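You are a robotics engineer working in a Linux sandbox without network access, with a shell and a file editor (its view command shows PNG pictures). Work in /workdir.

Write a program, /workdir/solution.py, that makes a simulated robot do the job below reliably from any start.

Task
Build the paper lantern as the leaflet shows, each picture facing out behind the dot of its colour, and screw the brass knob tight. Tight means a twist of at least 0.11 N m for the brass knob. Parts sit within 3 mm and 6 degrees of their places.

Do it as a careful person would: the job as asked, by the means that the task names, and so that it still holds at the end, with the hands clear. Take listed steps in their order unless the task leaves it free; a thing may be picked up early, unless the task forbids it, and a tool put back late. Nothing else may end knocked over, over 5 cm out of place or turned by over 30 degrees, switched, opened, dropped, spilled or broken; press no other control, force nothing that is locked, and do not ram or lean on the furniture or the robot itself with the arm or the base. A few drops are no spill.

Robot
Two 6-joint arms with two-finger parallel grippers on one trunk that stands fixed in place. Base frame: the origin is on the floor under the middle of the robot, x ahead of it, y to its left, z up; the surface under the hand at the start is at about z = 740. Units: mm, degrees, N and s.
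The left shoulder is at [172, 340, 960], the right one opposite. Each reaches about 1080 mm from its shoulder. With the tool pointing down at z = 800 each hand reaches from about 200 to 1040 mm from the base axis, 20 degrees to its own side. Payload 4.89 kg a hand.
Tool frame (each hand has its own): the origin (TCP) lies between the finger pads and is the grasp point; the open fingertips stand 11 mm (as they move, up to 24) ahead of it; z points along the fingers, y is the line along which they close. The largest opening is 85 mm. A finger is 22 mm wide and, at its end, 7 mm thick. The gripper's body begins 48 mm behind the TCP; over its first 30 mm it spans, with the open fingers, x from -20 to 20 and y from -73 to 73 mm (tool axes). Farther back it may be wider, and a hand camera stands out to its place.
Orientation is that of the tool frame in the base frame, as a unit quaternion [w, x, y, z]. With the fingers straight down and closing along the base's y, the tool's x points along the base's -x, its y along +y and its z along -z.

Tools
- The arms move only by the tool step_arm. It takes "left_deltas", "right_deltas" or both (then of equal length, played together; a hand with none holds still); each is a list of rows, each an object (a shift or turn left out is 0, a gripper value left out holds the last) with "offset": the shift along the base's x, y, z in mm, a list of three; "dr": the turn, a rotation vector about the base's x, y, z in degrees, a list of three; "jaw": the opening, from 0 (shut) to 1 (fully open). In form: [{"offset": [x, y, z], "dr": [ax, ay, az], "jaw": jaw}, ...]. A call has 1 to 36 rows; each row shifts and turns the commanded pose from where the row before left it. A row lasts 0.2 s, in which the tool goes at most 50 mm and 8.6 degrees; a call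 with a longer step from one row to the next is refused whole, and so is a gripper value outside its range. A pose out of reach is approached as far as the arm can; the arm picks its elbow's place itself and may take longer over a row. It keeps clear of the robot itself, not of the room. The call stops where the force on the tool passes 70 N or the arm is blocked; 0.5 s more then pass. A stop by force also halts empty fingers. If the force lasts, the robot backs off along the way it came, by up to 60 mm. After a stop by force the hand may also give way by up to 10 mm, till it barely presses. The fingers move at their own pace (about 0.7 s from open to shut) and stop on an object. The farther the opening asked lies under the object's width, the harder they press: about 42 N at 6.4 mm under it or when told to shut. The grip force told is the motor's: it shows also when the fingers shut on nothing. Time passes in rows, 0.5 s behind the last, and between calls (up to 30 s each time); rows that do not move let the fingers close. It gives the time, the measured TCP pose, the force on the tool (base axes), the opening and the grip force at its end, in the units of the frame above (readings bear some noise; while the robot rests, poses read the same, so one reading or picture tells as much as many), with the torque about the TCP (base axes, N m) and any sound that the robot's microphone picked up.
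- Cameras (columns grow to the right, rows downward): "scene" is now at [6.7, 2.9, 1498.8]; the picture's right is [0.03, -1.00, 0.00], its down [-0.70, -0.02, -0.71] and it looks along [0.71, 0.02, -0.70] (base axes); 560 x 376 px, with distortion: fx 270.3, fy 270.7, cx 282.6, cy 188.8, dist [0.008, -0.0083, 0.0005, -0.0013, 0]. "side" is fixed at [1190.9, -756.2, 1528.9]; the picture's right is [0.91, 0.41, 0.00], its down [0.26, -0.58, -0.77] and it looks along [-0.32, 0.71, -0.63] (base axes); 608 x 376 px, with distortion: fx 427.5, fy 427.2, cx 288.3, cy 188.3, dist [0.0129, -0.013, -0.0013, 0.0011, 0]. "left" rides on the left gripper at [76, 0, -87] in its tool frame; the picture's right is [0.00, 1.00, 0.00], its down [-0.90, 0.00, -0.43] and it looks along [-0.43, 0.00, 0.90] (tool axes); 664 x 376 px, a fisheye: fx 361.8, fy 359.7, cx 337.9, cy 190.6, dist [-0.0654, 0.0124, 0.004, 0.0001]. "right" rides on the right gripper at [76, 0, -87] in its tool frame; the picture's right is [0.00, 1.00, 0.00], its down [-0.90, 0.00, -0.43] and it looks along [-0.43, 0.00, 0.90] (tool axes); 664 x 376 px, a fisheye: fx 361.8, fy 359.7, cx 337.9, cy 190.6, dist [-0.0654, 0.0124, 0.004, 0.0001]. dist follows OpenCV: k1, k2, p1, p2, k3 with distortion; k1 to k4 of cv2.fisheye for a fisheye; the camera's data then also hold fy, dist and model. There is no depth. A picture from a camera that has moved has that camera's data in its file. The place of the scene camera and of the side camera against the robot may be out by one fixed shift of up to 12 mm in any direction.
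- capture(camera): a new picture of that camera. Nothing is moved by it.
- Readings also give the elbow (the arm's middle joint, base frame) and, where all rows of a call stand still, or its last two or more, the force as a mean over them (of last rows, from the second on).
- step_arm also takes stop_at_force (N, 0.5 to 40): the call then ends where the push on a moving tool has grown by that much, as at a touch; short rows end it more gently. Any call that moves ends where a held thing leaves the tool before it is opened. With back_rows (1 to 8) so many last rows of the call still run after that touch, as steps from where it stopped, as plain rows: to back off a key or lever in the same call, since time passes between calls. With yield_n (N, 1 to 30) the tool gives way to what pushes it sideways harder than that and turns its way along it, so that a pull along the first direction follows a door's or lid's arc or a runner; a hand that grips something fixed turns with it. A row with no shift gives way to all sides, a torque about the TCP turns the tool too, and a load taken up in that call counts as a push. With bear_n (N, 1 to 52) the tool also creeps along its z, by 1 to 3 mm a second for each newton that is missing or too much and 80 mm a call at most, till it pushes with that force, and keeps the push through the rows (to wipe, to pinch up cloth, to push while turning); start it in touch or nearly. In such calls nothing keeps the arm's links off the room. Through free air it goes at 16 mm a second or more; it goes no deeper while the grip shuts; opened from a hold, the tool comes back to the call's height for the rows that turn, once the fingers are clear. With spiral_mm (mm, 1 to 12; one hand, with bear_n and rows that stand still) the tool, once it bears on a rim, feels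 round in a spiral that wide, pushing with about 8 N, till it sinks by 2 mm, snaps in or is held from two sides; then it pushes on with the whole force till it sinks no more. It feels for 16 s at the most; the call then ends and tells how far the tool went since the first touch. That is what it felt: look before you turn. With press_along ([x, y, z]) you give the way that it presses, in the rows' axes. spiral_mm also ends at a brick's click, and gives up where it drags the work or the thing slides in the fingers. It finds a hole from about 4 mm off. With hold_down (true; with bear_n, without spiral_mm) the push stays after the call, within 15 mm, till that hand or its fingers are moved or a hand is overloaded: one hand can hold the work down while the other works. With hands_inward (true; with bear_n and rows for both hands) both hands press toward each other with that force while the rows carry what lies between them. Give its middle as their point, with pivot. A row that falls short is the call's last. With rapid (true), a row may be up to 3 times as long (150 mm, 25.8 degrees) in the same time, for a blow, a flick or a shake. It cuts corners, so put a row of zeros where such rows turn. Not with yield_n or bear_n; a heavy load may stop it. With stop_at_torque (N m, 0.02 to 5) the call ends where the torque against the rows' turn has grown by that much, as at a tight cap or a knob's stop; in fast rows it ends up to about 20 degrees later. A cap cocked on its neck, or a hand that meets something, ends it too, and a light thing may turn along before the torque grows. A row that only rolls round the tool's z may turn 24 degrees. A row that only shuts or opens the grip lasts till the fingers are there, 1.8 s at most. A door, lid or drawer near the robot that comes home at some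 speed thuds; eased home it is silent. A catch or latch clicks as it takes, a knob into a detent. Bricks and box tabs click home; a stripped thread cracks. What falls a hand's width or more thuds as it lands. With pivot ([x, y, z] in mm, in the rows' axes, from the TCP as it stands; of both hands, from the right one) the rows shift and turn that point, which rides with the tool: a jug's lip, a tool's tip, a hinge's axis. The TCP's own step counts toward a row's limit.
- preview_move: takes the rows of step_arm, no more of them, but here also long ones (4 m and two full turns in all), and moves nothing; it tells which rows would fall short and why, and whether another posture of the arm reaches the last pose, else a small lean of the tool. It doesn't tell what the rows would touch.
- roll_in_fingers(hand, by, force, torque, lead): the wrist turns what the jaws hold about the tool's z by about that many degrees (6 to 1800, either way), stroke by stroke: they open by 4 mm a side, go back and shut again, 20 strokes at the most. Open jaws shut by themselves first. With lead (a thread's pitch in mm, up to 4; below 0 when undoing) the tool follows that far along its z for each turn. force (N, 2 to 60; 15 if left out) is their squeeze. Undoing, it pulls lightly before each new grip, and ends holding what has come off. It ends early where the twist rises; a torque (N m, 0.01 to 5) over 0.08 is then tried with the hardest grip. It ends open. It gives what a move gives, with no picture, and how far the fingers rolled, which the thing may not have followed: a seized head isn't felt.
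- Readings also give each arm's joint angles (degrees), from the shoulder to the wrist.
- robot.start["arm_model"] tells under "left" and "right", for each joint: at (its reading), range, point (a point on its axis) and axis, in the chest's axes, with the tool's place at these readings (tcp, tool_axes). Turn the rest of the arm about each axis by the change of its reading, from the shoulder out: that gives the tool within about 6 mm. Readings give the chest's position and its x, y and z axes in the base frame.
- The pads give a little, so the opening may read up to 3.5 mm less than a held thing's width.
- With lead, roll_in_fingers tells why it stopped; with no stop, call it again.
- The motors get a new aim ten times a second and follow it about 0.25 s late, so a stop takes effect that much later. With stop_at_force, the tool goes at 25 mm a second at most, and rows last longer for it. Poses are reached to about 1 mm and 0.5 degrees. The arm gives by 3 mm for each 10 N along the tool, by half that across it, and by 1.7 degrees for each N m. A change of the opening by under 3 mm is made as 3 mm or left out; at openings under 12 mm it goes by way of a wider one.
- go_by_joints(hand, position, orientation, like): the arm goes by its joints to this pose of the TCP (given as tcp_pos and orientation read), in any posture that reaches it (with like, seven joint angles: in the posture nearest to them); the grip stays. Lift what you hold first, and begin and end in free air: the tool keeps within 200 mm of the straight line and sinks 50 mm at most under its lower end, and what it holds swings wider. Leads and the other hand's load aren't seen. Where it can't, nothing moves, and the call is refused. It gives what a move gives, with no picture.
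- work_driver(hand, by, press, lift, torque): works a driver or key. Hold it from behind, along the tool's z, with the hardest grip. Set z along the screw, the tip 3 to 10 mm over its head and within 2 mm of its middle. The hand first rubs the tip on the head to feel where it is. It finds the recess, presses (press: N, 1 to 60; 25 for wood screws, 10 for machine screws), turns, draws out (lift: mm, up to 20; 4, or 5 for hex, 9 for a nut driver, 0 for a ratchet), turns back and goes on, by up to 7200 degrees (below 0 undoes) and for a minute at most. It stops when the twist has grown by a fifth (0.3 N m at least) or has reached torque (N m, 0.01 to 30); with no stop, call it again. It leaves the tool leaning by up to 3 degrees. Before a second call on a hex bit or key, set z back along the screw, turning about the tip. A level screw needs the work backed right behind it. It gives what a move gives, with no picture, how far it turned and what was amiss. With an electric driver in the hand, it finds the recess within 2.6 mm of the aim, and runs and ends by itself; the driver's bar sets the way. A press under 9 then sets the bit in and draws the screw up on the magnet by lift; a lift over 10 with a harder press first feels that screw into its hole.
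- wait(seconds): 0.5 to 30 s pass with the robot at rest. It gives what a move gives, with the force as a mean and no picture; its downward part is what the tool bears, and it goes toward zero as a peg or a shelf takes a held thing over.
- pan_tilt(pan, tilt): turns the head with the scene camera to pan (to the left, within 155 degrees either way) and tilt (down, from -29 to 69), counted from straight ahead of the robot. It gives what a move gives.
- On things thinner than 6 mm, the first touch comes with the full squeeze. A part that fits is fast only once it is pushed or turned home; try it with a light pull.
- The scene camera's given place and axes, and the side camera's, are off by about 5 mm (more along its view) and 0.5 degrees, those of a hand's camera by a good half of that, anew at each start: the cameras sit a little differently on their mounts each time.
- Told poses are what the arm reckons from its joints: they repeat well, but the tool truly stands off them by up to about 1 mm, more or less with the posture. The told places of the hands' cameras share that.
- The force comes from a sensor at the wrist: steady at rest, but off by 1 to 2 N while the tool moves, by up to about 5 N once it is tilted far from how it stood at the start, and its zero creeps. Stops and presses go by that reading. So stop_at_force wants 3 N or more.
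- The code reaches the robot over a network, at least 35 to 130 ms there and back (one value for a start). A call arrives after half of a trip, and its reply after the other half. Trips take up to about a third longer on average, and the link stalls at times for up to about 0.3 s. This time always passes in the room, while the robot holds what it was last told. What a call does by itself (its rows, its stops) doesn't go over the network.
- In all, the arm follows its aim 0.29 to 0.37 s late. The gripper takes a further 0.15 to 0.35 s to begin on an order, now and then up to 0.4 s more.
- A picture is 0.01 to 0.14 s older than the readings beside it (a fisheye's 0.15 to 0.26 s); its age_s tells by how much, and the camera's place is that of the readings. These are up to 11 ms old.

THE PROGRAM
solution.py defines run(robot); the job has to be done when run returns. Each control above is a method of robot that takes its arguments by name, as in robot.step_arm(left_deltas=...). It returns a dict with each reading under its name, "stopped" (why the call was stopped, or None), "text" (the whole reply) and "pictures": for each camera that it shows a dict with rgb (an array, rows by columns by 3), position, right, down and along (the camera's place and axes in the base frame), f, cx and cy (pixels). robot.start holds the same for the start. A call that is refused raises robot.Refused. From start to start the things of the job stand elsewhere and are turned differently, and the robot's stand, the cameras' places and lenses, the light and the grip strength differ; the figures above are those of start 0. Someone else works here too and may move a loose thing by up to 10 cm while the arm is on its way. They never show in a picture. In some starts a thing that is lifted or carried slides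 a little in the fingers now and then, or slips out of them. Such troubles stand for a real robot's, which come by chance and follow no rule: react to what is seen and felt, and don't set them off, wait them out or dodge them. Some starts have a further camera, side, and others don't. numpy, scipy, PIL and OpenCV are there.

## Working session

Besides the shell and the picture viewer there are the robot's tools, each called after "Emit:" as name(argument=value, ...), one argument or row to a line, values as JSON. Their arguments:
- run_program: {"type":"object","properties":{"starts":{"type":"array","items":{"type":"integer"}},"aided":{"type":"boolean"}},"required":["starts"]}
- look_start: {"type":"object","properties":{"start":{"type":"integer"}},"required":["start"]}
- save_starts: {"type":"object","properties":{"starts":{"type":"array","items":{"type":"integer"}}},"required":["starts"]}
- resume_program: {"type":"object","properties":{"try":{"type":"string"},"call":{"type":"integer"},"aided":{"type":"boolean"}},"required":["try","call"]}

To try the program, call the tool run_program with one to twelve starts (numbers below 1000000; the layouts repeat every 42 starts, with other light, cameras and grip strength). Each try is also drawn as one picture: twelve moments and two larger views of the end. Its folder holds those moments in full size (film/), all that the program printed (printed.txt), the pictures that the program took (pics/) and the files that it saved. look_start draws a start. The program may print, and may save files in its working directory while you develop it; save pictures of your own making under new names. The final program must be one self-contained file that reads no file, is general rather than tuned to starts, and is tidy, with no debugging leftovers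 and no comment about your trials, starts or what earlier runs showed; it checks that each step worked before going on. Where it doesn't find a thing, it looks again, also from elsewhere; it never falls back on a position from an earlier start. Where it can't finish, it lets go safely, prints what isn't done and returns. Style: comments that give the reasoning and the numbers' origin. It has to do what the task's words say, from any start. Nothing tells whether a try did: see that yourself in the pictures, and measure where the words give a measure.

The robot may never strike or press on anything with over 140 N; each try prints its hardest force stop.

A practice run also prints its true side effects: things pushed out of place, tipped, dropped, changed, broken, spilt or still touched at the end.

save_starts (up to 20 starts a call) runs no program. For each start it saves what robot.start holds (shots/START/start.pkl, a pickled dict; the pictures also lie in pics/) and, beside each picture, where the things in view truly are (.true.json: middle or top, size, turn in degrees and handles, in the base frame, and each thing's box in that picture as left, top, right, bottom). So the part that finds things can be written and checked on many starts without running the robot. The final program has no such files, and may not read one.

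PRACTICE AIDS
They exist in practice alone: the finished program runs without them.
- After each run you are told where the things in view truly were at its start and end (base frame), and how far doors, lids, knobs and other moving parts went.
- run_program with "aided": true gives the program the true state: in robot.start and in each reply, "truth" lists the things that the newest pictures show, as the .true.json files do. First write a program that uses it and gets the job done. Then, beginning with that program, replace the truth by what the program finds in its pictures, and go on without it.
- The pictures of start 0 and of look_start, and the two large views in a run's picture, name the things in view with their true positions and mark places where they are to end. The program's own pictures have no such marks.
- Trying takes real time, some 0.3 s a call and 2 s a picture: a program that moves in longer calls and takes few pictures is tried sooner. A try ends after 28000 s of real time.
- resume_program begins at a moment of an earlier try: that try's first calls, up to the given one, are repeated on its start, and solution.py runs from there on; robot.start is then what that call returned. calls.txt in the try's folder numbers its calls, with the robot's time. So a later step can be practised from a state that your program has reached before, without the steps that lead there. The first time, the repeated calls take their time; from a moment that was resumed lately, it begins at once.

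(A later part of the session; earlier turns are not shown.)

View /tmp/m.png

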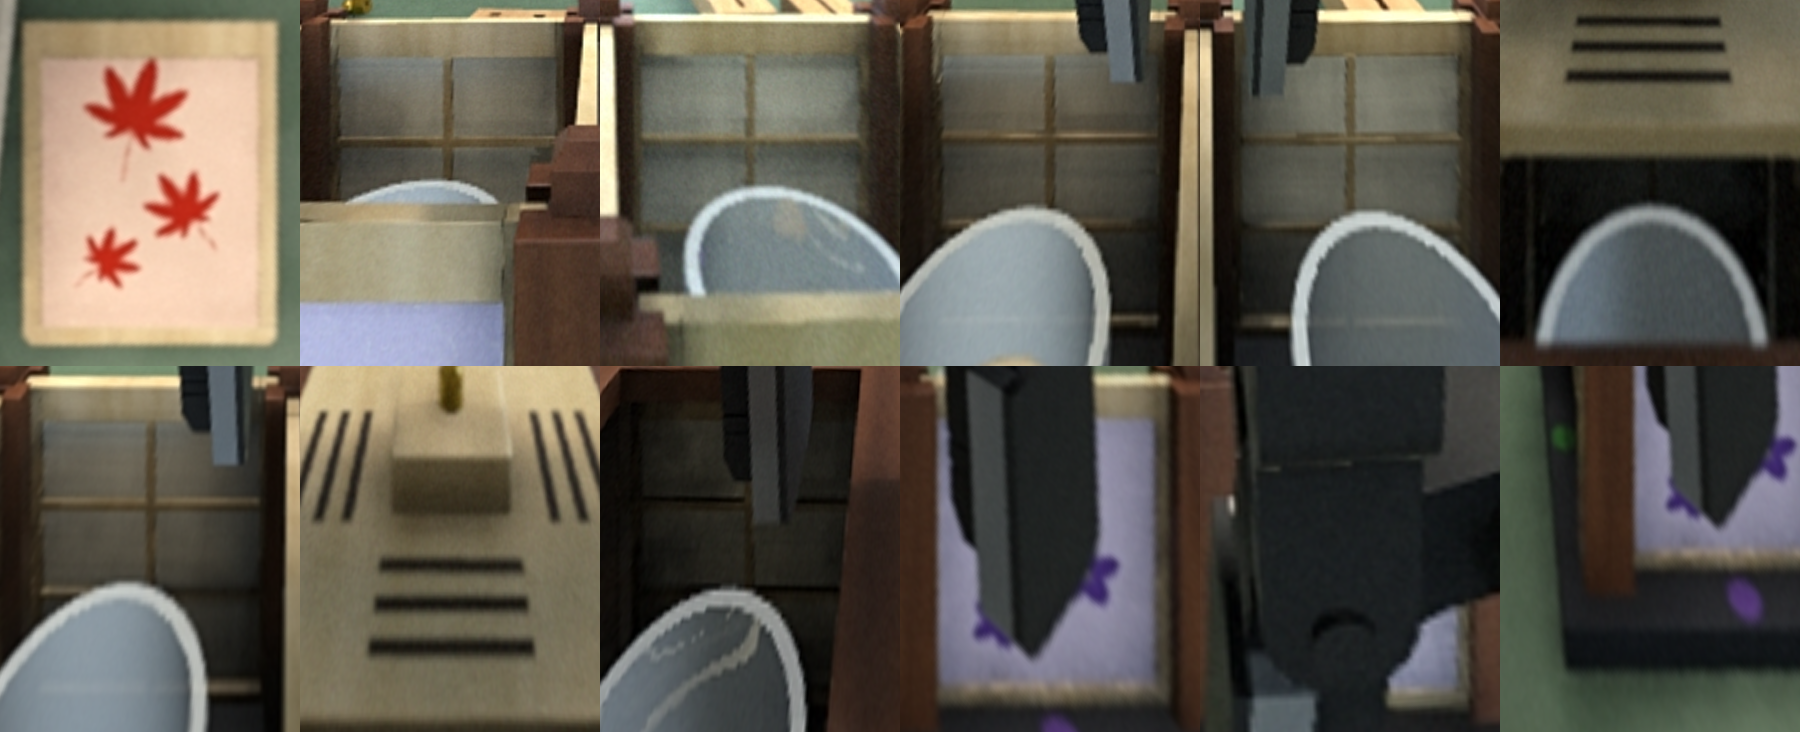

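```bash
cd /workdir/dev; wc -l src/*; cat src/00_head.txt src/10_geometry.py src/20_arm.py
```

```text
     9 src/00_head.txt
    87 src/10_geometry.py
   192 src/20_arm.py
   315 src/30_vision.py
   248 src/40_shapes.py
   225 src/50_bench.py
   170 src/60_grips.py
   221 src/70_survey.py
   159 src/75_watch.py
   237 src/80_moves.py
    98 src/85_knob.py
    76 src/89_job.py
  2037 total
"""Builds the paper lantern in the order of its leaflet and screws the brass knob tight.

Things are found by their colours in the pictures of the hand cameras and then measured by
fitting their edges. The fixed base serves to calibrate both cameras and, while a part is put
in, to correct the arm's told pose. Each part is looked at before it is taken, measured again
in the fingers, felt into its place with a light touch and looked at once more when it stands.
A part that has been moved or has slipped out is searched for and taken anew.
"""

import collections
import contextlib
import functools
import itertools

import cv2
import numpy as np
from scipy import ndimage, optimize
from scipy.spatial.transform import Rotation

# ----------------------------------------------------------------------------
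# Poses: 4 x 4 matrices in the base frame, mm and degrees
# ----------------------------------------------------------------------------

UP = np.array([0.0, 0.0, 1.0])


def shift(x=0.0, y=0.0, z=0.0):
    T = np.eye(4)
    T[:3, 3] = x, y, z
    return T


def turn(x=0.0, y=0.0, z=0.0):
    """The turn with this rotation vector."""
    T = np.eye(4)
    T[:3, :3] = Rotation.from_rotvec([x, y, z], degrees=True).as_matrix()
    return T


def inv(T):
    return np.linalg.inv(T)


def apply(T, points):
    return np.asarray(points, float) @ T[:3, :3].T + T[:3, 3]


def unit(v):
    return v / (np.linalg.norm(v, axis=-1, keepdims=True) + 1e-12)


def rotvec(T):
    return Rotation.from_matrix(T[:3, :3]).as_rotvec(degrees=True)


def yaw_of(T):
    return np.degrees(np.arctan2(T[1, 0], T[0, 0]))


def tilt_of(T):
    return np.degrees(np.arccos(np.clip(T[2, 2], -1, 1)))


def standing(x, y, z, yaw=0.0):
    return shift(x, y, z) @ turn(z=yaw)


def yawed(T, angle):
    """The pose turned about the upright line through its origin."""
    return standing(*T[:3, 3], angle) @ shift(*-T[:3, 3]) @ T


def fingers_down(heading=0.0, lean=0.0):
    """Tool turn with the camera behind the fingers as seen along the heading.

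    A positive lean swings the fingertips forward along the heading; the line
    along which the fingers close stays level."""
    return turn(z=heading) @ turn(y=180.0 - lean)


def between(A, B, share):
    """The pose that lies this share of the straight way from A to B."""
    T = turn(*(share * rotvec(B @ inv(A)))) @ A
    T[:3, 3] = A[:3, 3] + share * (B[:3, 3] - A[:3, 3])
    return T


def apart(A, B):
    """Distance and angle between two poses."""
    return np.linalg.norm(B[:3, 3] - A[:3, 3]), np.linalg.norm(rotvec(B @ inv(A)))


class Trouble(Exception):
    """A step did not go as planned; the text says what was seen or felt."""


# ----------------------------------------------------------------------------
# The arms: kinematics, clearance and paths
# ----------------------------------------------------------------------------

TABLE = 740.0
# Link sizes and joint ranges as in robot.start["arm_model"], without its fixed third joint.
UPPER_ARM, FOREARM, SIDE_STEP, WRIST, TOOL = 425.0, 392.0, 134.0, 100.0, 242.0
# The ranges are cut by 5 degrees, and the elbow keeps a bend so that the arm stays in control.
JOINT_LOW = np.array([-165.0, -90.0, 10.0, -61.0, 25.0, -170.0])
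JOINT_HIGH = np.array([165.0, 107.0, 159.0, 268.0, 155.0, 170.0])
MARGIN = 25.0  # kept free round a travelling arm, which cuts its corners
NEAREST = SIDE_STEP + 50  # nearer to the first axis, the arm would swing wildly
CAMERA_MOUNT = shift(76, 0, -87) @ turn(y=-25.5) @ turn(z=90)


def fingertip(gap):
    """How far the tips stand ahead of the TCP: they swing on 57 mm links, 24 shut and 11 open."""
    return 24.0 - 57.0 + np.sqrt(57.0 ** 2 - (gap / 2 - 6.0) ** 2)


def hand_balls(gap):
    """Balls (x, y, z, radius) in the tool frame that cover the gripper and its camera."""
    tip, half = fingertip(gap), gap / 2
    balls = [(0, 0, z, 42) for z in (-105, -145, -185, -225, -265)]
    balls += [(82, 0, -100, 28), (50, 0, -115, 24)]
    for s in (1, -1):
        balls += [(x, s * (half + 3.5), tip - back, 3.6) for x in (-7.5, 0, 7.5) for back in (3.6, 12, 21)]
        balls += [(0, s * (half + 10), tip - 35, 13), (0, s * (half + 18), tip - 52, 16),
                  (0, s * 52, -66, 22), (0, s * 20, -68, 22)]
    return np.array(balls, float)


def box_balls(half, middle=(0, 0, 0)):
    """Balls that fill a box, to stand for a thing in the hand."""
    radius = min(min(half), 12.0)
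    axes = [np.linspace(radius - h, h - radius, int((h - radius) // 10) + 1 + (h > radius)) for h in half]
    return np.array([(*np.add(p, middle), radius) for p in itertools.product(*axes)])


class Arm:
    """Closed-form kinematics in the elbow-up posture in which the robot starts."""

    def __init__(self, name):
        self.name = name
        self.side = 1 if name == "left" else -1
        self.foot = np.array([60.0, 420.0 * self.side, 960.0])

    def axes(self, swing):
        azimuth = -self.side * swing
        out = np.stack([np.cos(azimuth), np.sin(azimuth), 0 * azimuth], -1)
        return out, -self.side * np.cross(UP, out)

    def forward(self, joints):
        """Tool poses and balls that cover the links, for rows of joint angles."""
        q = np.radians(np.atleast_2d(joints))
        out, inward = self.axes(q[:, 0])
        a, b, c, d, e = (v[:, None] for v in (q[:, 1], q[:, 1] + q[:, 2], q[:, 1] + q[:, 2] - q[:, 3],
                                              q[:, 4], q[:, 5]))
        elbow = self.foot + 7 * inward + UPPER_ARM * (out * np.sin(a) + UP * np.cos(a))
        wrist = elbow + FOREARM * (out * np.sin(b) + UP * np.cos(b))
        ahead = out * np.cos(c) - UP * np.sin(c)
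        z = inward * np.cos(d) + self.side * np.cross(ahead, inward) * np.sin(d)
        x = -ahead * np.cos(e) + self.side * np.cross(z, ahead) * np.sin(e)
        knuckle = wrist + (SIDE_STEP - 7) * inward
        T = np.tile(np.eye(4), (len(q), 1, 1))
        T[:, :3] = np.stack([x, np.cross(z, x), z, knuckle + WRIST * ahead + TOOL * z], -1)
        # Each link: its two ends, its radius and the number of balls.
        links = [(self.foot + 138 * inward, elbow + 131 * inward, 85, 12),
                 (elbow, elbow + 1.08 * (wrist - elbow), 45, 16),
                 (elbow + 20 * inward, elbow + 140 * inward, 62, 4),
                 (wrist - 20 * inward, knuckle, 45, 5),
                 (knuckle - 10 * ahead, knuckle + WRIST * ahead, 42, 4)]
        balls = [np.c_[p + s * (r - p), np.full(len(q), radius)]
                 for p, r, radius, count in links for s in np.linspace(0, 1, count)]
        return T, np.stack(balls, 1)

    def hub(self, T):
        """The wrist's last joint as seen from the arm's foot, and its distance from the first axis."""
        hub = T[..., :3, 3] - TOOL * T[..., :3, 2] - self.foot
        return hub, np.hypot(hub[..., 0], hub[..., 1])

    def joints(self, T, slack=0.0):
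        """Joint angles for a tool pose, or None where it is out of reach or range."""
        z, (hub, radius) = T[:3, 2], self.hub(T)
        if radius < NEAREST:
            return None
        swing = -self.side * np.arctan2(hub[1], hub[0]) - np.arcsin(SIDE_STEP / radius)
        out, inward = self.axes(swing)
        ahead = unit(self.side * np.cross(inward, z))
        wrist = hub - WRIST * ahead
        r, h = wrist @ out, wrist[2]
        cos_elbow = (r * r + h * h - UPPER_ARM ** 2 - FOREARM ** 2) / (2 * UPPER_ARM * FOREARM)
        if abs(cos_elbow) >= 1:
            return None
        elbow = np.arccos(cos_elbow)
        shoulder = np.arctan2(r, h) - np.arctan2(FOREARM * np.sin(elbow), UPPER_ARM + FOREARM * cos_elbow)
        pitch = np.arctan2(-ahead[2], ahead @ out)
        roll = np.arctan2(self.side * np.cross(z, ahead) @ T[:3, 0], -ahead @ T[:3, 0])
        q = np.degrees([swing, shoulder, elbow, shoulder + elbow - pitch, np.arccos(z @ inward), roll])
        return q if np.all((q >= JOINT_LOW - slack) & (q <= JOINT_HIGH + slack)) else None

    def balls(self, joints, tool_balls):
        T, links = self.forward(joints)
        centres = tool_balls[:, :3] @ T[:, :3, :3].transpose(0, 2, 1) + T[:, None, :3, 3]
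        radii = np.broadcast_to(tool_balls[:, 3:], centres.shape[:2] + (1,))
        return np.concatenate([links, np.concatenate([centres, radii], -1)], 1)


class Room:
    """What an arm must keep clear of: solids (pose, half sizes, round or not) and the other arm's balls."""

    def __init__(self, solids, others):
        self.solids = [(inv(T), np.array(half, float), is_round) for T, half, is_round in solids]
        self.others = others

    def clearance(self, balls):
        """The least gap for each set of balls."""
        return self.gaps(balls).min(1)

    def gaps(self, balls):
        centres, radii = balls[..., :3], balls[..., 3]
        squares = ((centres ** 2).sum(-1)[..., None] + (self.others[:, :3] ** 2).sum(-1)
                   - 2 * centres @ self.others[:, :3].T)
        gap = (np.sqrt(np.maximum(squares, 0)) - self.others[:, 3]).min(-1)
        for into, half, is_round in self.solids:
            gap = np.minimum(gap, distance_to_solid(apply(into, centres), half, is_round))
        return gap - radii


def distance_to_solid(points, half, is_round):
    """From points in its own frame to a box or an upright cylinder; below 0 inside."""
    over = np.abs(points) - half
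    if is_round:
        over = np.stack([np.hypot(points[..., 0], points[..., 1]) - half[0], over[..., 2]], -1)
    return np.sqrt((np.maximum(over, 0) ** 2).sum(-1)) + np.minimum(over.max(-1), 0)


def joint_line(a, b, step):
    # The roll moves nothing far from the tool, so it counts for a quarter.
    count = int(np.max(np.abs(b - a) * [1, 1, 1, 0.6, 0.5, 0.25]) / step) + 2
    return np.linspace(a, b, count)


def way_up(arm, T, tool_balls, room):
    """Joint angles along the line straight up from a pose, for as long as that gains room up to the margin."""
    heights = np.arange(0, 81, 10)
    line = list(itertools.takewhile(lambda q: q is not None, (arm.joints(shift(z=z) @ T, 2.0) for z in heights)))
    if not line:
        return []
    gaps = np.minimum(room.clearance(arm.balls(line, tool_balls)), MARGIN)
    return line[:np.argmax(gaps - 0.1 * heights[:len(line)]) + 1]


def find_path(arm, start, goal, tool_balls, room):
    """Joint angles to pass through from start to goal, or None.

    Where an end lies nearer to something than the margin, the gap has to grow
    from there. A blocked straight way is bent by one or two points, raised
    ones first."""
    ends = room.clearance(arm.balls([start, goal], tool_balls))

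    def free(a, b):
        q = joint_line(a, b, 1.2)
        need = MARGIN
        for end, gap in zip((start, goal), ends):
            need = np.minimum(need, gap - 1.5 + 0.8 * np.abs(q - end)[:, :3].max(1))
        return (arm.hub(arm.forward(q)[0])[1].min() >= NEAREST
                and np.all(room.clearance(arm.balls(q, tool_balls)) >= need))

    if free(start, goal):
        return [goal]

    def lifted(q, by):
        # Lifting the shoulder raises the hand; the wrist takes the turn back.
        return np.clip(q + [0, -by, 0, -by, 0, 0], JOINT_LOW, JOINT_HIGH)

    rng = np.random.default_rng(0)
    options = []
    for by in (3, 6, 9, 13, 18, 24, 30):
        options += [[lifted((start + goal) / 2, by)], [lifted(start, by), lifted(goal, by)],
                    [lifted(start, by)], [lifted(goal, by)]]
    for spread in np.linspace(0.3, 1.5, 150):
        options.append([np.clip(lifted(start + share * (goal - start), rng.uniform(0, 30))
                                + spread * rng.normal(0, [12, 8, 15, 15, 8, 10]), JOINT_LOW, JOINT_HIGH)
                        for share in np.sort(rng.uniform(0, 1, rng.integers(1, 3)))])
    for points in options:
        way = [start, *points, goal]
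        if all(free(a, b) for a, b in zip(way, way[1:])):
            return way[1:]
    return None
```

```bash
cd /workdir/dev; cat src/30_vision.py src/40_shapes.py
```

```text
# ----------------------------------------------------------------------------
# Vision: shapes are fitted to the edges in the pictures of the hand cameras
# ----------------------------------------------------------------------------

CORNERS = np.array(list(itertools.product((-1, 1), repeat=3)), float)
DIRECTIONS = 8
# Measured colours as log(red / green), log(blue / green) and log(green) against the table's: mean and spread.
MATERIALS = {
    "table": ((0.0, 0.01, -0.05), (0.03, 0.035, 0.3)),
    "slate": ((0.13, 0.22, -0.8), (0.04, 0.05, 0.4)),
    "dark wood": ((0.49, -0.08, -0.7), (0.07, 0.11, 0.45)),
    "holder": ((0.39, -0.14, 0.0), (0.04, 0.06, 0.25)),
    "pale wood": ((0.27, -0.08, 0.35), (0.04, 0.05, 0.25)),
    "white": ((0.18, 0.08, 0.45), (0.04, 0.05, 0.2)),
    "glass": ((0.09, 0.12, 0.22), (0.04, 0.05, 0.2)),
    "brass": ((0.35, -0.85, -0.15), (0.09, 0.28, 0.45)),
    "other": ((0.2, 0.0, -0.3), (0.3, 0.4, 0.8)),
}


def finger_blocks(gap):
    """Boxes (pose in the tool frame, half sizes) round the pads and the links behind them."""
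    tip, half = fingertip(gap), gap / 2
    return [(shift(0, s * (half + out), tip - back), np.array(size)) for s in (1, -1)
            for out, back, size in ((4, 20, (12, 5, 21)), (12, 43, (15, 12, 20)), (20, 58, (20, 19, 13)))]


class View:
    """A fisheye picture with the told poses of camera and tool, and the opening at that time."""

    def __init__(self, picture, hand):
        self.rgb = np.asarray(picture["rgb"])
        self.size = np.array(self.rgb.shape[1::-1])
        self.focal = np.array([picture["f"], picture["fy"]])
        self.centre = np.array([picture["cx"], picture["cy"]])
        self.dist = np.array(picture["dist"], float)
        self.told = shift(*picture["position"])
        u, _, vt = np.linalg.svd(np.array([picture["right"], picture["down"], picture["along"]]).T)
        self.told[:3, :3] = u @ vt
        self.hand, self.tool, self.gap, self.correction = hand, hand.told, hand.gap, hand.correction
        self.smooth = cv2.GaussianBlur(np.float32(self.rgb), (0, 0), 0.7)

    @property
    def pose(self):
        return self.correction @ self.hand.arm_error @ self.told @ self.hand.camera_error

    @property
    def blocks(self):
        tool = self.correction @ self.hand.arm_error @ self.tool
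        return [(tool @ T, half) for T, half in finger_blocks(self.gap)]

    def project(self, points):
        """Pixels of points in the camera's frame."""
        radius = np.hypot(points[..., 0], points[..., 1]) + 1e-9
        angle = np.arctan2(radius, points[..., 2])
        bent = angle * np.polyval([*self.dist[::-1], 1.0], angle ** 2)
        return points[..., :2] * (bent / radius)[..., None] * self.focal + self.centre

    def pixels(self, points):
        return self.project(apply(inv(self.pose), points))

    def rays(self, pixels):
        flat = (np.asarray(pixels, float) - self.centre) / self.focal
        bent = np.linalg.norm(flat, axis=-1, keepdims=True) + 1e-9
        angle = bent
        for _ in range(6):
            angle = bent / np.polyval([*self.dist[::-1], 1.0], angle ** 2)
        return np.concatenate([flat / bent * np.sin(angle), np.cos(angle)], -1) @ self.pose[:3, :3].T

    def on_level(self, pixels, z):
        rays, eye = self.rays(pixels), self.pose[:3, 3]
        return eye + rays * (z - eye[2]) / np.minimum(rays[..., 2:], -0.05)

    def inside(self, pixels, margin=4):
        return np.all((pixels >= margin) & (pixels <= self.size - 1 - margin), -1)

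    def shows(self, points, blocks=()):
        """Which points lie in the picture with no finger or block in front of them."""
        points = np.atleast_2d(points)
        result = self.inside(self.pixels(points))
        result[result] = ~hidden(points[result], self.pose[:3, 3], [*self.blocks, *blocks])
        return result

    def tints(self):
        """Colours against the green table's, which takes out the light and the camera's colour cast."""
        greenness = self.smooth[..., 1] - self.smooth[..., ::2].max(2)
        table = np.median(self.smooth[greenness >= min(5.0, np.percentile(greenness, 95))], 0)
        red, green, blue = np.log((self.smooth + 6) / (table + 6)).transpose(2, 0, 1)
        return np.stack([red - green, blue - green, green], -1)

    def materials(self):
        """How likely each pixel is to show each material."""
        odds = np.array([np.exp(-0.5 * (((self.tints - np.float32(mean)) / np.float32(spread)) ** 2).sum(2))
                         / np.prod(spread, dtype=np.float32) for mean, spread in MATERIALS.values()])
        return dict(zip(MATERIALS, (odds / (odds.sum(0) + 1e-9)).astype(np.float16)))

    def shares(self, points, materials):
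        """How likely each point is to show one of the materials."""
        u, v = np.clip(self.pixels(points) + 0.5, 0, self.size - 1).astype(int).T
        return sum(self.materials[name][v, u].astype(float) for name in materials)

    def edge_maps(self):
        """For each direction, how clearly (0 to 1) an edge with that normal passes near each pixel."""
        level = cv2.blur(self.smooth.mean(2), (5, 5))[..., None] + 30.0
        gx, gy = (cv2.Sobel(self.smooth, cv2.CV_32F, *order) / (8 * level) for order in ((1, 0), (0, 1)))
        a, b = (gx * gx - gy * gy).sum(2), 2 * (gx * gy).sum(2)
        strength = np.hypot(a, b) + 1e-9
        clear = strength / (strength + 0.05 ** 2)
        maps = []
        for angle in np.arange(DIRECTIONS) * 2 * np.pi / DIRECTIONS:
            match = np.maximum(a * np.cos(angle) + b * np.sin(angle), 0) / strength
            maps.append(cv2.GaussianBlur(clear * match ** 2, (0, 0), 1.0))
        return np.array(maps, np.float16)

    def edginess(self, pixels, normals):
        """How clearly an edge with its normal passes through each pixel; the pixels may come in many sets."""
        u, v = (np.clip(pixels[..., k] + 0.5, 0, self.size[k] - 1).astype(np.int32) for k in (0, 1))
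        direction = np.round(np.arctan2(normals[:, 1], normals[:, 0]) * DIRECTIONS / np.pi).astype(int)
        return self.edge_maps[direction % DIRECTIONS, v, u].astype(np.float32)

    def find_edges(self, pixels, normals, reach):
        """For each pixel, the offset along its normal to the best edge near it, and how clear that is."""
        steps = np.arange(-reach - 1.0, reach + 1.01, 0.5)
        along = normals[:, ::-1] * [1, -1]
        line = pixels[:, None] + steps[:, None] * normals[:, None]
        profile = np.mean([sample(self.smooth, line + k * along[:, None]) for k in (-1.2, 0, 1.2)], 0)
        slope = np.linalg.norm(profile[:, 2:] - profile[:, :-2], axis=-1)
        left, middle, right = slope[:, :-2], slope[:, 1:-1], slope[:, 2:]
        contrast = middle / (profile[:, 2:-2].mean(-1) + 30.0)
        clear = contrast ** 2 / (contrast ** 2 + 0.04 ** 2) * ((middle >= left) & (middle > right))
        offsets = steps[2:-2] + 0.25 * (right - left) / np.maximum(2 * middle - left - right, 1e-6)
        best = np.argmax(clear * np.exp(-0.5 * (steps[2:-2] / reach) ** 2), 1)[:, None]
        clear = np.take_along_axis(clear, best, 1)[:, 0]
        return np.where(clear > 0, np.take_along_axis(offsets, best, 1)[:, 0], 0.0), clear


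def sample(image, pixels):
    pixels = np.asarray(pixels, np.float32)
    return cv2.remap(image, pixels[..., 0], pixels[..., 1], cv2.INTER_CUBIC, borderMode=cv2.BORDER_REPLICATE)


def hidden(points, eye, blocks):
    """Which points have one of the boxes between them and the eye."""
    result, rays = np.zeros(len(points), bool), unit(points - eye)
    for T, half in blocks:
        # Only rays that pass through the ball round a box can meet it.
        middle = T[:3, 3] - eye
        near = np.flatnonzero((rays @ middle) ** 2 > middle @ middle - half @ half)
        if len(near):
            start = (points[near] - T[:3, 3]) @ T[:3, :3]
            way = (eye - points[near]) @ T[:3, :3] + 1e-9
            a, b = (-half - start) / way, (half - start) / way
            result[near] |= np.maximum(np.minimum(a, b).max(1), 0) < np.minimum(np.maximum(a, b).min(1), 1)
    return result


class Shape:
    """Short pieces of edge, each with the normals of the faces that meet in it, and boxes that hide them."""

    def __init__(self, spacing=3.0):
        self.spacing = spacing
        self.pieces = np.zeros((0, 4, 3))  # middle, span, two normals
        self.sharp = np.zeros(0, bool)
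        self.blocks = []

    def line(self, a, b, first, second, sharp=True):
        a, b = np.array(a, float), np.array(b, float)
        count = max(1, round(np.linalg.norm(b - a) / self.spacing))
        pieces = [(a + (k + 0.5) / count * (b - a), (b - a) / count, first, second) for k in range(count)]
        self.pieces = np.concatenate([self.pieces, np.array(pieces, float)])
        self.sharp = np.append(self.sharp, [sharp] * count)
        return self

    def mark(self, corners, normal=UP):
        """A closed outline on a flat face."""
        for a, b in zip(corners, np.roll(corners, 1, 0)):
            self.line(a, b, normal, normal)
        return self

    def box(self, half_x, half_y, low, high, x=0.0, y=0.0):
        middle, half = np.array([x, y, (low + high) / 2]), np.array([half_x, half_y, (high - low) / 2])
        for along, first, second in (np.roll(np.eye(3), k, 0) for k in range(3)):
            for s, t in itertools.product((1, -1), repeat=2):
                edge = middle + (s * first + t * second) * half
                self.line(edge - along * half, edge + along * half, s * first, t * second)
        return self.block(half_x, half_y, low, high, x, y)

    def block(self, half_x, half_y, low, high, x=0.0, y=0.0):
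        # A little smaller than the thing, so that it does not hide the edges on its own surface.
        self.blocks.append((shift(x, y, (low + high) / 2), np.array([half_x, half_y, (high - low) / 2]) - 0.15))
        return self

    def lathe(self, profile, sectors=40):
        """A turned body; the profile (radius, height) runs from the bottom round the outside to the top."""
        profile = np.array(profile, float)
        normals = unit(np.diff(profile, axis=0)[:, ::-1] * [1, -1])
        step = 2 * np.pi / sectors

        def swung(pair, angle):
            return pair[0] * np.cos(angle), pair[0] * np.sin(angle), pair[1]

        for angle in np.arange(sectors) * step:
            for a, b, normal in zip(profile, profile[1:], normals):
                if abs(normal[0]) > 0.1:
                    self.line(swung(a, angle), swung(b, angle), swung(normal, angle - step / 2),
                              swung(normal, angle + step / 2), sharp=False)
            for a, below, above in zip(profile[1:], normals, normals[1:]):
                self.line(swung(a, angle - step / 2), swung(a, angle + step / 2), swung(below, angle),
                          swung(above, angle), sharp=below @ above < 0.5)
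        return self

    def add(self, other, T):
        pieces = other.pieces @ T[:3, :3].T
        pieces[:, 0] += T[:3, 3]
        self.pieces = np.concatenate([self.pieces, pieces])
        self.sharp = np.append(self.sharp, other.sharp)
        self.blocks += [(T @ B, half) for B, half in other.blocks]
        return self

    def outline(self, view, into_camera, blocks=()):
        """The pieces that a view shows: points in the shape's frame, pixels, normals and lengths in the picture."""
        eye = inv(into_camera)[:3, 3]
        front = np.einsum("nkj,nj->nk", self.pieces[:, 2:], eye - self.pieces[:, 0]) > 0
        pieces = self.pieces[(front[:, 0] != front[:, 1]) | (front[:, 0] & self.sharp)]
        from_world = inv(view.pose @ into_camera)
        blocks = self.blocks + [(from_world @ T, half) for T, half in [*view.blocks, *blocks]]
        pixels = view.project(apply(into_camera, pieces[:, 0]))
        keep = view.inside(pixels) & ~hidden(pieces[:, 0], eye, blocks)
        pieces, pixels = pieces[keep], pixels[keep]
        span = view.project(apply(into_camera, pieces[:, 0] + pieces[:, 1])) - pixels
        return pieces[:, 0], pixels, unit(span[:, ::-1] * [1, -1]), np.linalg.norm(span, axis=1)


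def rectangle(half_x, half_y, z, x=0.0, y=0.0):
    return [(x + s * half_x, y + t * half_y, z) for s, t in ((1, 1), (-1, 1), (-1, -1), (1, -1))]


def circle(radius, z, x=0.0, y=0.0, count=16):
    # The corners lie a little outside, so that the middles of the sides lie on the circle.
    radius /= np.cos(np.pi / count)
    return [(x + radius * np.cos(a), y + radius * np.sin(a), z) for a in np.arange(count) * 2 * np.pi / count]


def sweep(shape, views, poses, reach, blocks=()):
    """Shift each pose by up to reach along x and y; gives the one that lies best on edges."""
    nearest = min(np.linalg.norm(view.pose[:3, 3] - poses[0][:3, 3]) / view.focal[0] for view in views)
    steps = np.linspace(-reach, reach, 2 * int(reach / (2 * nearest)) + 3)  # about two pixels apart
    grid = np.array(list(itertools.product(steps, steps)), np.float32)
    best = poses[0], 0.0
    for T in poses:
        total, weight = np.zeros(len(grid)), 30.0
        for view in views:
            points, pixels, normals, lengths = shape.outline(view, inv(view.pose) @ T, blocks)
            chosen = np.random.default_rng(0).permutation(len(points))[:120]
            if len(chosen) < 8:
                continue
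            points, pixels = apply(T, points[chosen]), pixels[chosen]
            normals, lengths = normals[chosen], lengths[chosen]
            slopes = np.array([view.pixels(points + axis) - pixels for axis in np.eye(2, 3)], np.float32)
            total += view.edginess(pixels.astype(np.float32) + np.tensordot(grid, slopes, 1), normals) @ lengths
            weight += lengths.sum()
        total *= 1 - 0.15 * (grid ** 2).sum(1) / reach ** 2  # of two fits that are as good, the nearer wins
        if total.max() / weight > best[1]:
            best = shift(*grid[total.argmax()]) @ T, total.max() / weight
    return best[0]


def adjust(shape, views, place, spreads, blocks=(), reaches=(3.0, 2.0, 1.5, 1.5)):
    """Find the values for which place(values, view), the shape's pose in the camera's frame, lies on edges.

    spreads says how far each value may be expected to lie from zero. Also gives
    their support: the share of the visible outline that has an edge on it."""
    spreads = np.array(spreads, float)
    values, free = np.zeros(len(spreads)), np.flatnonzero(spreads)
    for reach in reaches:
        rows = [np.zeros((0, len(free) + 4))]
        for view in views:
            points, pixels, normals, lengths = shape.outline(view, place(values, view), blocks)
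            if len(points):
                slopes = [((view.project(apply(place(values + 0.05 * np.eye(len(values))[k], view), points))
                            - pixels) * normals).sum(1) / 0.05 for k in free]
                # An edge is good to 0.45 pixels, and closer than 200 mm the shapes' own errors show.
< truncated lines 286-289 >
...(lengths.sum() + 200) / 0.45 ** 2
                rows.append(np.column_stack([*np.divide([*slopes, offsets], slack), clear, lengths, worth]))
        rows = np.concatenate(rows)
        slopes, (offsets, clear, lengths, worth) = rows[:, :-4], rows[:, -4:].T
        change = np.zeros(len(free))
        for scale in np.linspace(0.5 * reach, 0.5, 5):
            weights = clear * worth / (1 + ((offsets - slopes @ change) / scale) ** 2)
            change = np.linalg.solve(slopes.T * weights @ slopes + np.diag(spreads[free] ** -2),
                                     slopes.T * weights @ offsets - values[free] / spreads[free] ** 2)
        values[free] += change
    on_edge = clear * (np.abs(offsets - slopes @ change) < 1.0)
    return values, on_edge @ lengths / (lengths.sum() + 10.0)


def small_move(values):
    return shift(*values[:3]) @ turn(*values[3:6])


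def refine(shape, views, T, spreads, blocks=(), about=None, **options):
    """Fit a pose, shifting and turning it in its own frame or in the frame `about`; gives pose and support."""
    about = T if about is None else about
    rest = inv(about) @ T
    values, support = adjust(shape, views, lambda values, view: inv(view.pose) @ about @ small_move(values) @ rest,
                             spreads, blocks, **options)
    return about @ small_move(values) @ rest, support


# ----------------------------------------------------------------------------
# The kit. Sizes are measured in close pictures; each origin is the middle of the thing's underside.
# ----------------------------------------------------------------------------

PITCH = 48.0  # from the lantern's axis to the middle of a side
BASE_TOP = 17.5
SOCKET_DEPTH = 10.5
DOT = (58.6, 0.0, BASE_TOP + 0.5)
QUARTERS = [turn(z=a) for a in (0, 90, 180, 270)]
SOCKETS = [T @ shift(-PITCH, -PITCH, 7) for T in QUARTERS]  # in the base's frame; grooves face the next posts
POST_SLOTS = [shift(0, y, 7) for y in (-75, -25, 25, 75)]  # in the holder's frame
PANEL_SLOTS = [shift(x, 0, 6) for x in (-54, 54)]
BOARD = shift(0, -21.5, 135) @ turn(x=-30)  # the middle of the leaflet's face on its stand


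class Kind:
    """What is known of a kind of thing.

    solids (pose, half sizes, round or not) cover it. patches (height over the
    table, materials, distance to the outline) tell how it looks from above when
    it rests there in the pose `rest`; that look repeats after `period` degrees."""

    def __init__(self, name, shape, solids, patches=(), period=90, rest=np.eye(4)):
        self.name, self.shape, self.solids = name, shape, solids
        self.patches, self.period, self.rest = patches, period, rest
        self.radius = max(np.abs(apply(rest @ T, CORNERS * half)[:, :2]).max() for T, half, _ in solids)
        self.upright, self.forms = self, [self]

    def on_its_side(self, middle, height, patches=(), pitch=0):
        """The same kind lying along x with its middle at that height."""
        rest = shift(z=height) @ turn(y=90 + pitch) @ shift(z=-middle)
        lying = Kind(self.name, self.shape, self.solids, patches, 360, rest)
        lying.upright, lying.forms = self, self.forms
        self.forms.append(lying)
        return lying


def cuboid(half_x, half_y, low, high, x=0.0, y=0.0, is_round=False):
    return shift(x, y, (low + high) / 2), np.array([half_x, half_y, (high - low) / 2]), is_round


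def cylinder(radius, low, high):
    return cuboid(radius, radius, low, high, is_round=True)


def oblong(half_x, half_y):
    return lambda x, y: np.maximum(abs(x) - half_x, abs(y) - half_y)


def disc(radius):
    return lambda x, y: np.hypot(x, y) - radius


def repeated(shape, turns=QUARTERS):
    return functools.reduce(lambda whole, T: whole.add(shape, T), turns, Shape())


def base_kind():
    shape = repeated(Shape().mark(rectangle(6, 6, BASE_TOP, PITCH, PITCH)).mark(circle(5.55, DOT[2], DOT[0])))
    shape.box(66, 66, 2, BASE_TOP).lathe([(0, BASE_TOP), (23.3, BASE_TOP), (23.3, 25.5), (19.7, 25.5), (19.7, 25)])
    ring = repeated(Shape().block(1.45, 5.6, BASE_TOP, 25.5, 21.3), [turn(z=a) for a in range(0, 360, 30)])
    shape.add(ring, np.eye(4))
    return Kind("base", shape, [cuboid(66, 66, 0, BASE_TOP), cylinder(23.3, 0, 25.5)],
                [(BASE_TOP, ["slate"], oblong(66, 66))])


def leaflet_kind():
    shape = Shape(8.0).add(Shape(8.0).box(210, 1.5, -150, 150, y=1.5), BOARD)
    solids = [(BOARD @ shift(y=1.5), np.array([210, 2, 150]), False), cuboid(168, 97, 0, 6),
              cuboid(125, 55, 0, 110, y=42), cuboid(125, 30, 0, 230, y=52)]
    # Only the board's lower edge lies in the same place on the table from wherever it is seen.
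    edge = (5, ["white"], lambda x, y: np.where(y < -66, np.maximum(abs(x) - 210, -96 - y), np.inf))
    return Kind("leaflet", shape, solids, [edge], 360)


END_OVER_END = shift(z=66) @ turn(x=180) @ shift(z=-66)
SHAFT = Shape().box(8.9, 8.9, 11, 121)
TENONS = (Shape().box(5, 5, 2, 11).box(4.5, 4.5, 121, 127).mark(rectangle(2.4, 2.4, 130)).block(3, 3, 127, 130)
          .block(8.9, 8.9, 11, 121))


def post_kind(grooves=QUARTERS[:2]):
    """Its grooves face along its x and y; tenons stand out at both ends."""
    groove = Shape().mark([(9, 2.7, 16), (9, 2.7, 121), (9, -2.7, 121), (9, -2.7, 16)], (1, 0, 0))
    return Kind("post", repeated(groove, grooves).add(SHAFT, np.eye(4)).add(TENONS, np.eye(4)),
                [cuboid(9, 9, 0, 121), cuboid(4.5, 4.5, 121, 130)], period=360 if grooves else 90)


def panel_kind():
    """Its picture faces along its -y."""
    window = Shape().mark([(36.3, 2.1, 12), (36.3, 2.1, 96), (-36.3, 2.1, 96), (-36.3, 2.1, 12)], (0, 1, 0))
    shape = repeated(window, QUARTERS[::2]).box(42.5, 2.1, 0, 107.6)
    return Kind("panel", shape, [cuboid(42.5, 2.1, 0, 108)], period=360)


def frame_kind():
    side = Shape().mark(rectangle(5, 5, 10.5, PITCH, PITCH)).block(11, 60, 0, 10.5, 49)
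    for x, s in ((60, 1), (38, -1)):
        side.line((x, -x, 10.5), (x, x, 10.5), UP, (s, 0, 0)).line((x, -x, 0), (x, x, 0), -UP, (s, 0, 0))
    return Kind("frame", repeated(side), [(T @ shift(49, 0, 5.5), np.array([11, 60, 5.5]), False) for T in QUARTERS],
                [(10.5, ["dark wood"], lambda x, y: abs(np.maximum(abs(x), abs(y)) - 49) - 11)])


def lid_kind():
    slots = Shape()
    for x in (22, 28, 34):
        slots.mark(rectangle(1.15, 14, 12, x))
    shape = repeated(slots).box(42, 42, 7.3, 12).box(13, 13, 12, 25).lathe([(2.9, 25), (2.9, 34), (0, 34)], 12)
    return Kind("lid", shape, [cuboid(42, 42, 0, 12), cuboid(13, 13, 12, 25), cylinder(3, 25, 35)],
                [(12, ["pale wood"], oblong(42, 42))])


def knob_kind():
    shape = repeated(Shape().block(8.7, 8.7, 0, 12).block(5.5, 5.5, 18, 26), [np.eye(4), turn(z=45)])
    shape.add(Shape(2.0).lathe([(0, 0), (12.4, 0), (12.4, 12), (4.5, 12), (4.8, 14), (8.6, 18), (10.2, 21),
                                (9.3, 24), (7.7, 27), (4, 30), (0, 33)], 28), np.eye(4))
    return Kind("knob", shape, [cylinder(12.4, 0, 12), cylinder(10, 12, 33)], [(12, ["brass"], disc(13))], 0)


BASE, LEAFLET, POST, PANEL, FRAME, LID, KNOB = (make() for make in (
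    base_kind, leaflet_kind, post_kind, panel_kind, frame_kind, lid_kind, knob_kind))
PLAIN_POST = post_kind(grooves=())  # stands for a post until its grooves have been seen
CANDLE = Kind("candle", Shape().lathe([(0, 0), (19.1, 0), (19.1, 31.8), (0, 31.8)]).block(13, 13, 0, 31.8)
              .lathe([(2.9, 31.8), (4, 37.5), (0.5, 50)], 12),
              [cylinder(19, 0, 32), cylinder(4, 32, 50)], [(32, ["white"], disc(19))], 0)
CHIMNEY = Kind("chimney", Shape().lathe([(24.2, 0), (27.5, 0), (27.5, 66), (24.2, 66), (24.2, 65)]),
               [cylinder(27.5, 0, 66)], [(66, ["glass", "white"], lambda x, y: abs(np.hypot(x, y) - 25.8) - 2.5)], 0)
LYING_KNOB = KNOB.on_its_side(16.5, 11.2, KNOB.patches, 13)  # it lies on collar and bulb, its tip 13 degrees down
LYING_CANDLE = CANDLE.on_its_side(16, 19, [(28, ["white"], disc(17))])
LYING_CHIMNEY = CHIMNEY.on_its_side(33, 27.5, [(40, ["glass", "white"], disc(27))])
FALLEN_POST = PLAIN_POST.on_its_side(66, 9)
POST_HOLDER = Kind("post holder", Shape().box(22, 100, 0, 17.5), [cuboid(22, 100, 0, 18)],
                   [(17, ["holder", "pale wood", "dark wood"], oblong(22, 100)),
                    (110, ["dark wood"], lambda x, y: np.maximum(abs(x), abs(abs(abs(y) - 50) - 25)) - 9)], 180)
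PANEL_HOLDER = Kind("panel holder", Shape().box(108, 24, 0, 27.5), [cuboid(108, 24, 0, 28)],
                    [(27, ["holder", "pale wood"], oblong(108, 24))], 180)
# For each holder: the parts that it takes, its slots and their depth.
HOLDERS = {POST_HOLDER: (POST, POST_SLOTS, 10.5), PANEL_HOLDER: (PANEL, PANEL_SLOTS, 21.5)}


def filled(holder, parts):
    """The kind of a holder with these parts (kind, pose in the holder's frame) standing in it."""
    shape = Shape().add(holder.shape, np.eye(4))
    for kind, T in parts:
        shape.add(kind.shape, T)
    return Kind(holder.name, shape, holder.solids, holder.patches, holder.period)


# ----------------------------------------------------------------------------
# Finding things on the table
# ----------------------------------------------------------------------------

CELL = 3.0


def likely_places(kind, views, blocks, area, count):
    """The places in an area (x from, to, y from, to) where the pictures best match the kind's patches of colour."""
    cells = int(1.42 * kind.radius / CELL) + 6
    x, y = np.meshgrid(*(np.arange(low - cells * CELL, high + cells * CELL, CELL)
                         for low, high in (area[:2], area[2:])), indexing="ij")
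    plans = []
    for z, materials, _ in kind.patches:
        points = np.stack([x.ravel(), y.ravel(), np.full(x.size, TABLE + z)], -1)
        total, number = np.zeros(x.size), np.full(x.size, 0.15)
        for view in views:
            seen = view.shows(points, blocks)
            total[seen] += view.shares(points[seen], materials)
            number[seen] += 1
        plans.append((total / number).reshape(x.shape).astype(np.float32))
    across = CELL * (np.mgrid[-cells:cells + 1, -cells:cells + 1].transpose(1, 2, 0) @ np.eye(2, 3))
    yaws = np.arange(0, kind.period, 4.0) if kind.radius > 35 else [0.0]
    scores = np.zeros((len(yaws), *x.shape), np.float32)
    for k, yaw in enumerate(yaws):
        for plan, (_, _, distance) in zip(plans, kind.patches):
            gap = distance(*apply(turn(z=-yaw), across).transpose(2, 0, 1)[:2])
            inside, around = gap < 0, (gap > 4) & (gap < 14)
            scores[k] += cv2.filter2D(plan, -1, inside / inside.sum() - around / around.sum()) / len(plans)
    best, places = np.pad(scores.max(0)[cells:-cells, cells:-cells], cells, constant_values=-1), []
    for _ in range(count):
        i, j = np.unravel_index(best.argmax(), best.shape)
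        places.append((standing(x[i, j], y[i, j], TABLE, yaws[scores[:, i, j].argmax()]), best[i, j]))
        best[np.hypot(x - x[i, j], y - y[i, j]) < max(0.5 * kind.radius, 20)] = -1
    return places


def settle(kind, views, guesses, reach, blocks):
    """From rough poses on the table to the fitted pose and its support."""
    views = [view for view in views if view.inside(view.pixels(guesses[0][:3, 3]), -150)]
    if not views:
        return guesses[0], 0.0
    pose = sweep(kind.shape, views, guesses, reach, blocks)
    return refine(kind.shape, views, pose, [3, 3, 0, 0, 0, 3 * (kind.period > 0)], blocks, shift(*pose[:3, 3]))


def find(kind, views, blocks, area):
    """The pose at which colours and edges speak most for a thing of this kind, and how much (0 to 1)."""
    turns = [0] if not kind.period else range(0, 360, 15) if kind.radius < 35 else (0, -1.5, 1.5, -3, 3)
    slides = (0, -45, 45, -90, 90) if kind is LEAFLET else (0,)  # its colour says little about where it ends
    places = likely_places(kind, views, blocks, area, 5)
    best = places[0][0], 0.0
    for T, colour in places:
        if colour > max(best[1], 0.08):
            guesses = [T @ shift(x) @ turn(z=a) @ kind.rest for x in slides for a in turns]
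            pose, support = settle(kind, views, guesses, 6 + 0.12 * kind.radius, blocks)
            best = max(best, (pose, colour * support), key=lambda option: option[1])
    return best


def dark_map(view, others):
    """For each pixel: 1 if it shows dark wood, -1 if not, and 0 where a finger or a known dark thing is seen."""
    known = [(T, half + 2) for thing in others if thing.kind in (POST, PANEL, FRAME, LEAFLET)
             for T, half, _ in thing.solids]
    floor = view.on_level(np.indices(view.size).T.reshape(-1, 2), TABLE)
    free = ~hidden(floor, view.pose[:3, 3], known + view.blocks).reshape(view.size[::-1])
    return np.pad(np.float32(free * (2 * view.materials["dark wood"] - 1))[1:-1, 1:-1], 1)


def find_post(views, others, area):
    """Like find, for a fallen post, which may lean anyhow: it is the bar that looks darkest from all sides.

    Which end is which is left open."""
    maps, rng = [dark_map(view, others) for view in views], np.random.default_rng(0)

    def darkness(points):
        total = 0
        for view, dark in zip(views, maps):
            u, v = np.moveaxis(np.clip(view.pixels(points) + 0.5, 0, view.size - 1).astype(int), -1, 0)
            total = total + dark[v, u]
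        return np.where(points[..., 2] > TABLE, total, -len(views))

    grid = np.mgrid[area[0]:area[1]:6, area[2]:area[3]:6, TABLE + 6:TABLE + 140:6].reshape(3, -1).T
    # Bars through pairs of the darkest points are tried, then again and again bars near the best of them.
    ends = grid[np.argsort(-darkness(grid))[rng.integers(600, size=(3000, 2))]]
    for spread in (12, 9, 6, 4, 3, 2, 1):
        middles, axes = ends.mean(1, keepdims=True), unit(np.diff(ends, axis=1))
        sides = unit(np.cross(axes, (0.01, 0, 1)))
        scores = np.mean([darkness(middles + np.linspace(-55, 55, 11)[:, None] * axes + 8 * side)
                          for side in (sides, -sides, np.cross(sides, axes), np.cross(axes, sides))], (0, 2))
        scores += darkness(middles + [[-70], [-62], [62], [70]] * axes) @ [-0.1, 0.1, 0.1, -0.1]  # it ends at 65
        best = np.argsort(-scores)[:40]
        ends = np.repeat((middles + [[-55], [55]] * axes)[best], 25, 0) + rng.normal(0, spread, (1000, 2, 3))
    x, y, z = axes[best[0], 0]
    line = standing(*middles[best[0], 0], np.degrees(np.arctan2(y, x))) @ turn(y=np.degrees(np.arccos(z)))
    blocks = [block for thing in others for block in thing.blocks]
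    pose, support = max((refine(SHAFT, views, line @ turn(z=roll) @ shift(z=-66), [3, 3, 5, 3, 3, 10], blocks, line,
                                reaches=(5, 4, 3, 2, 1.5)) for roll in range(0, 90, 15)), key=lambda fit: fit[1])
    # As in its resting pose, the face at -x is to be the upper one. Two pictures have to agree on the colour.
    return min((pose @ T for T in QUARTERS), key=lambda T: T[2, 0]), (support - 0.3) * min(scores.max() / 2, 1)
```

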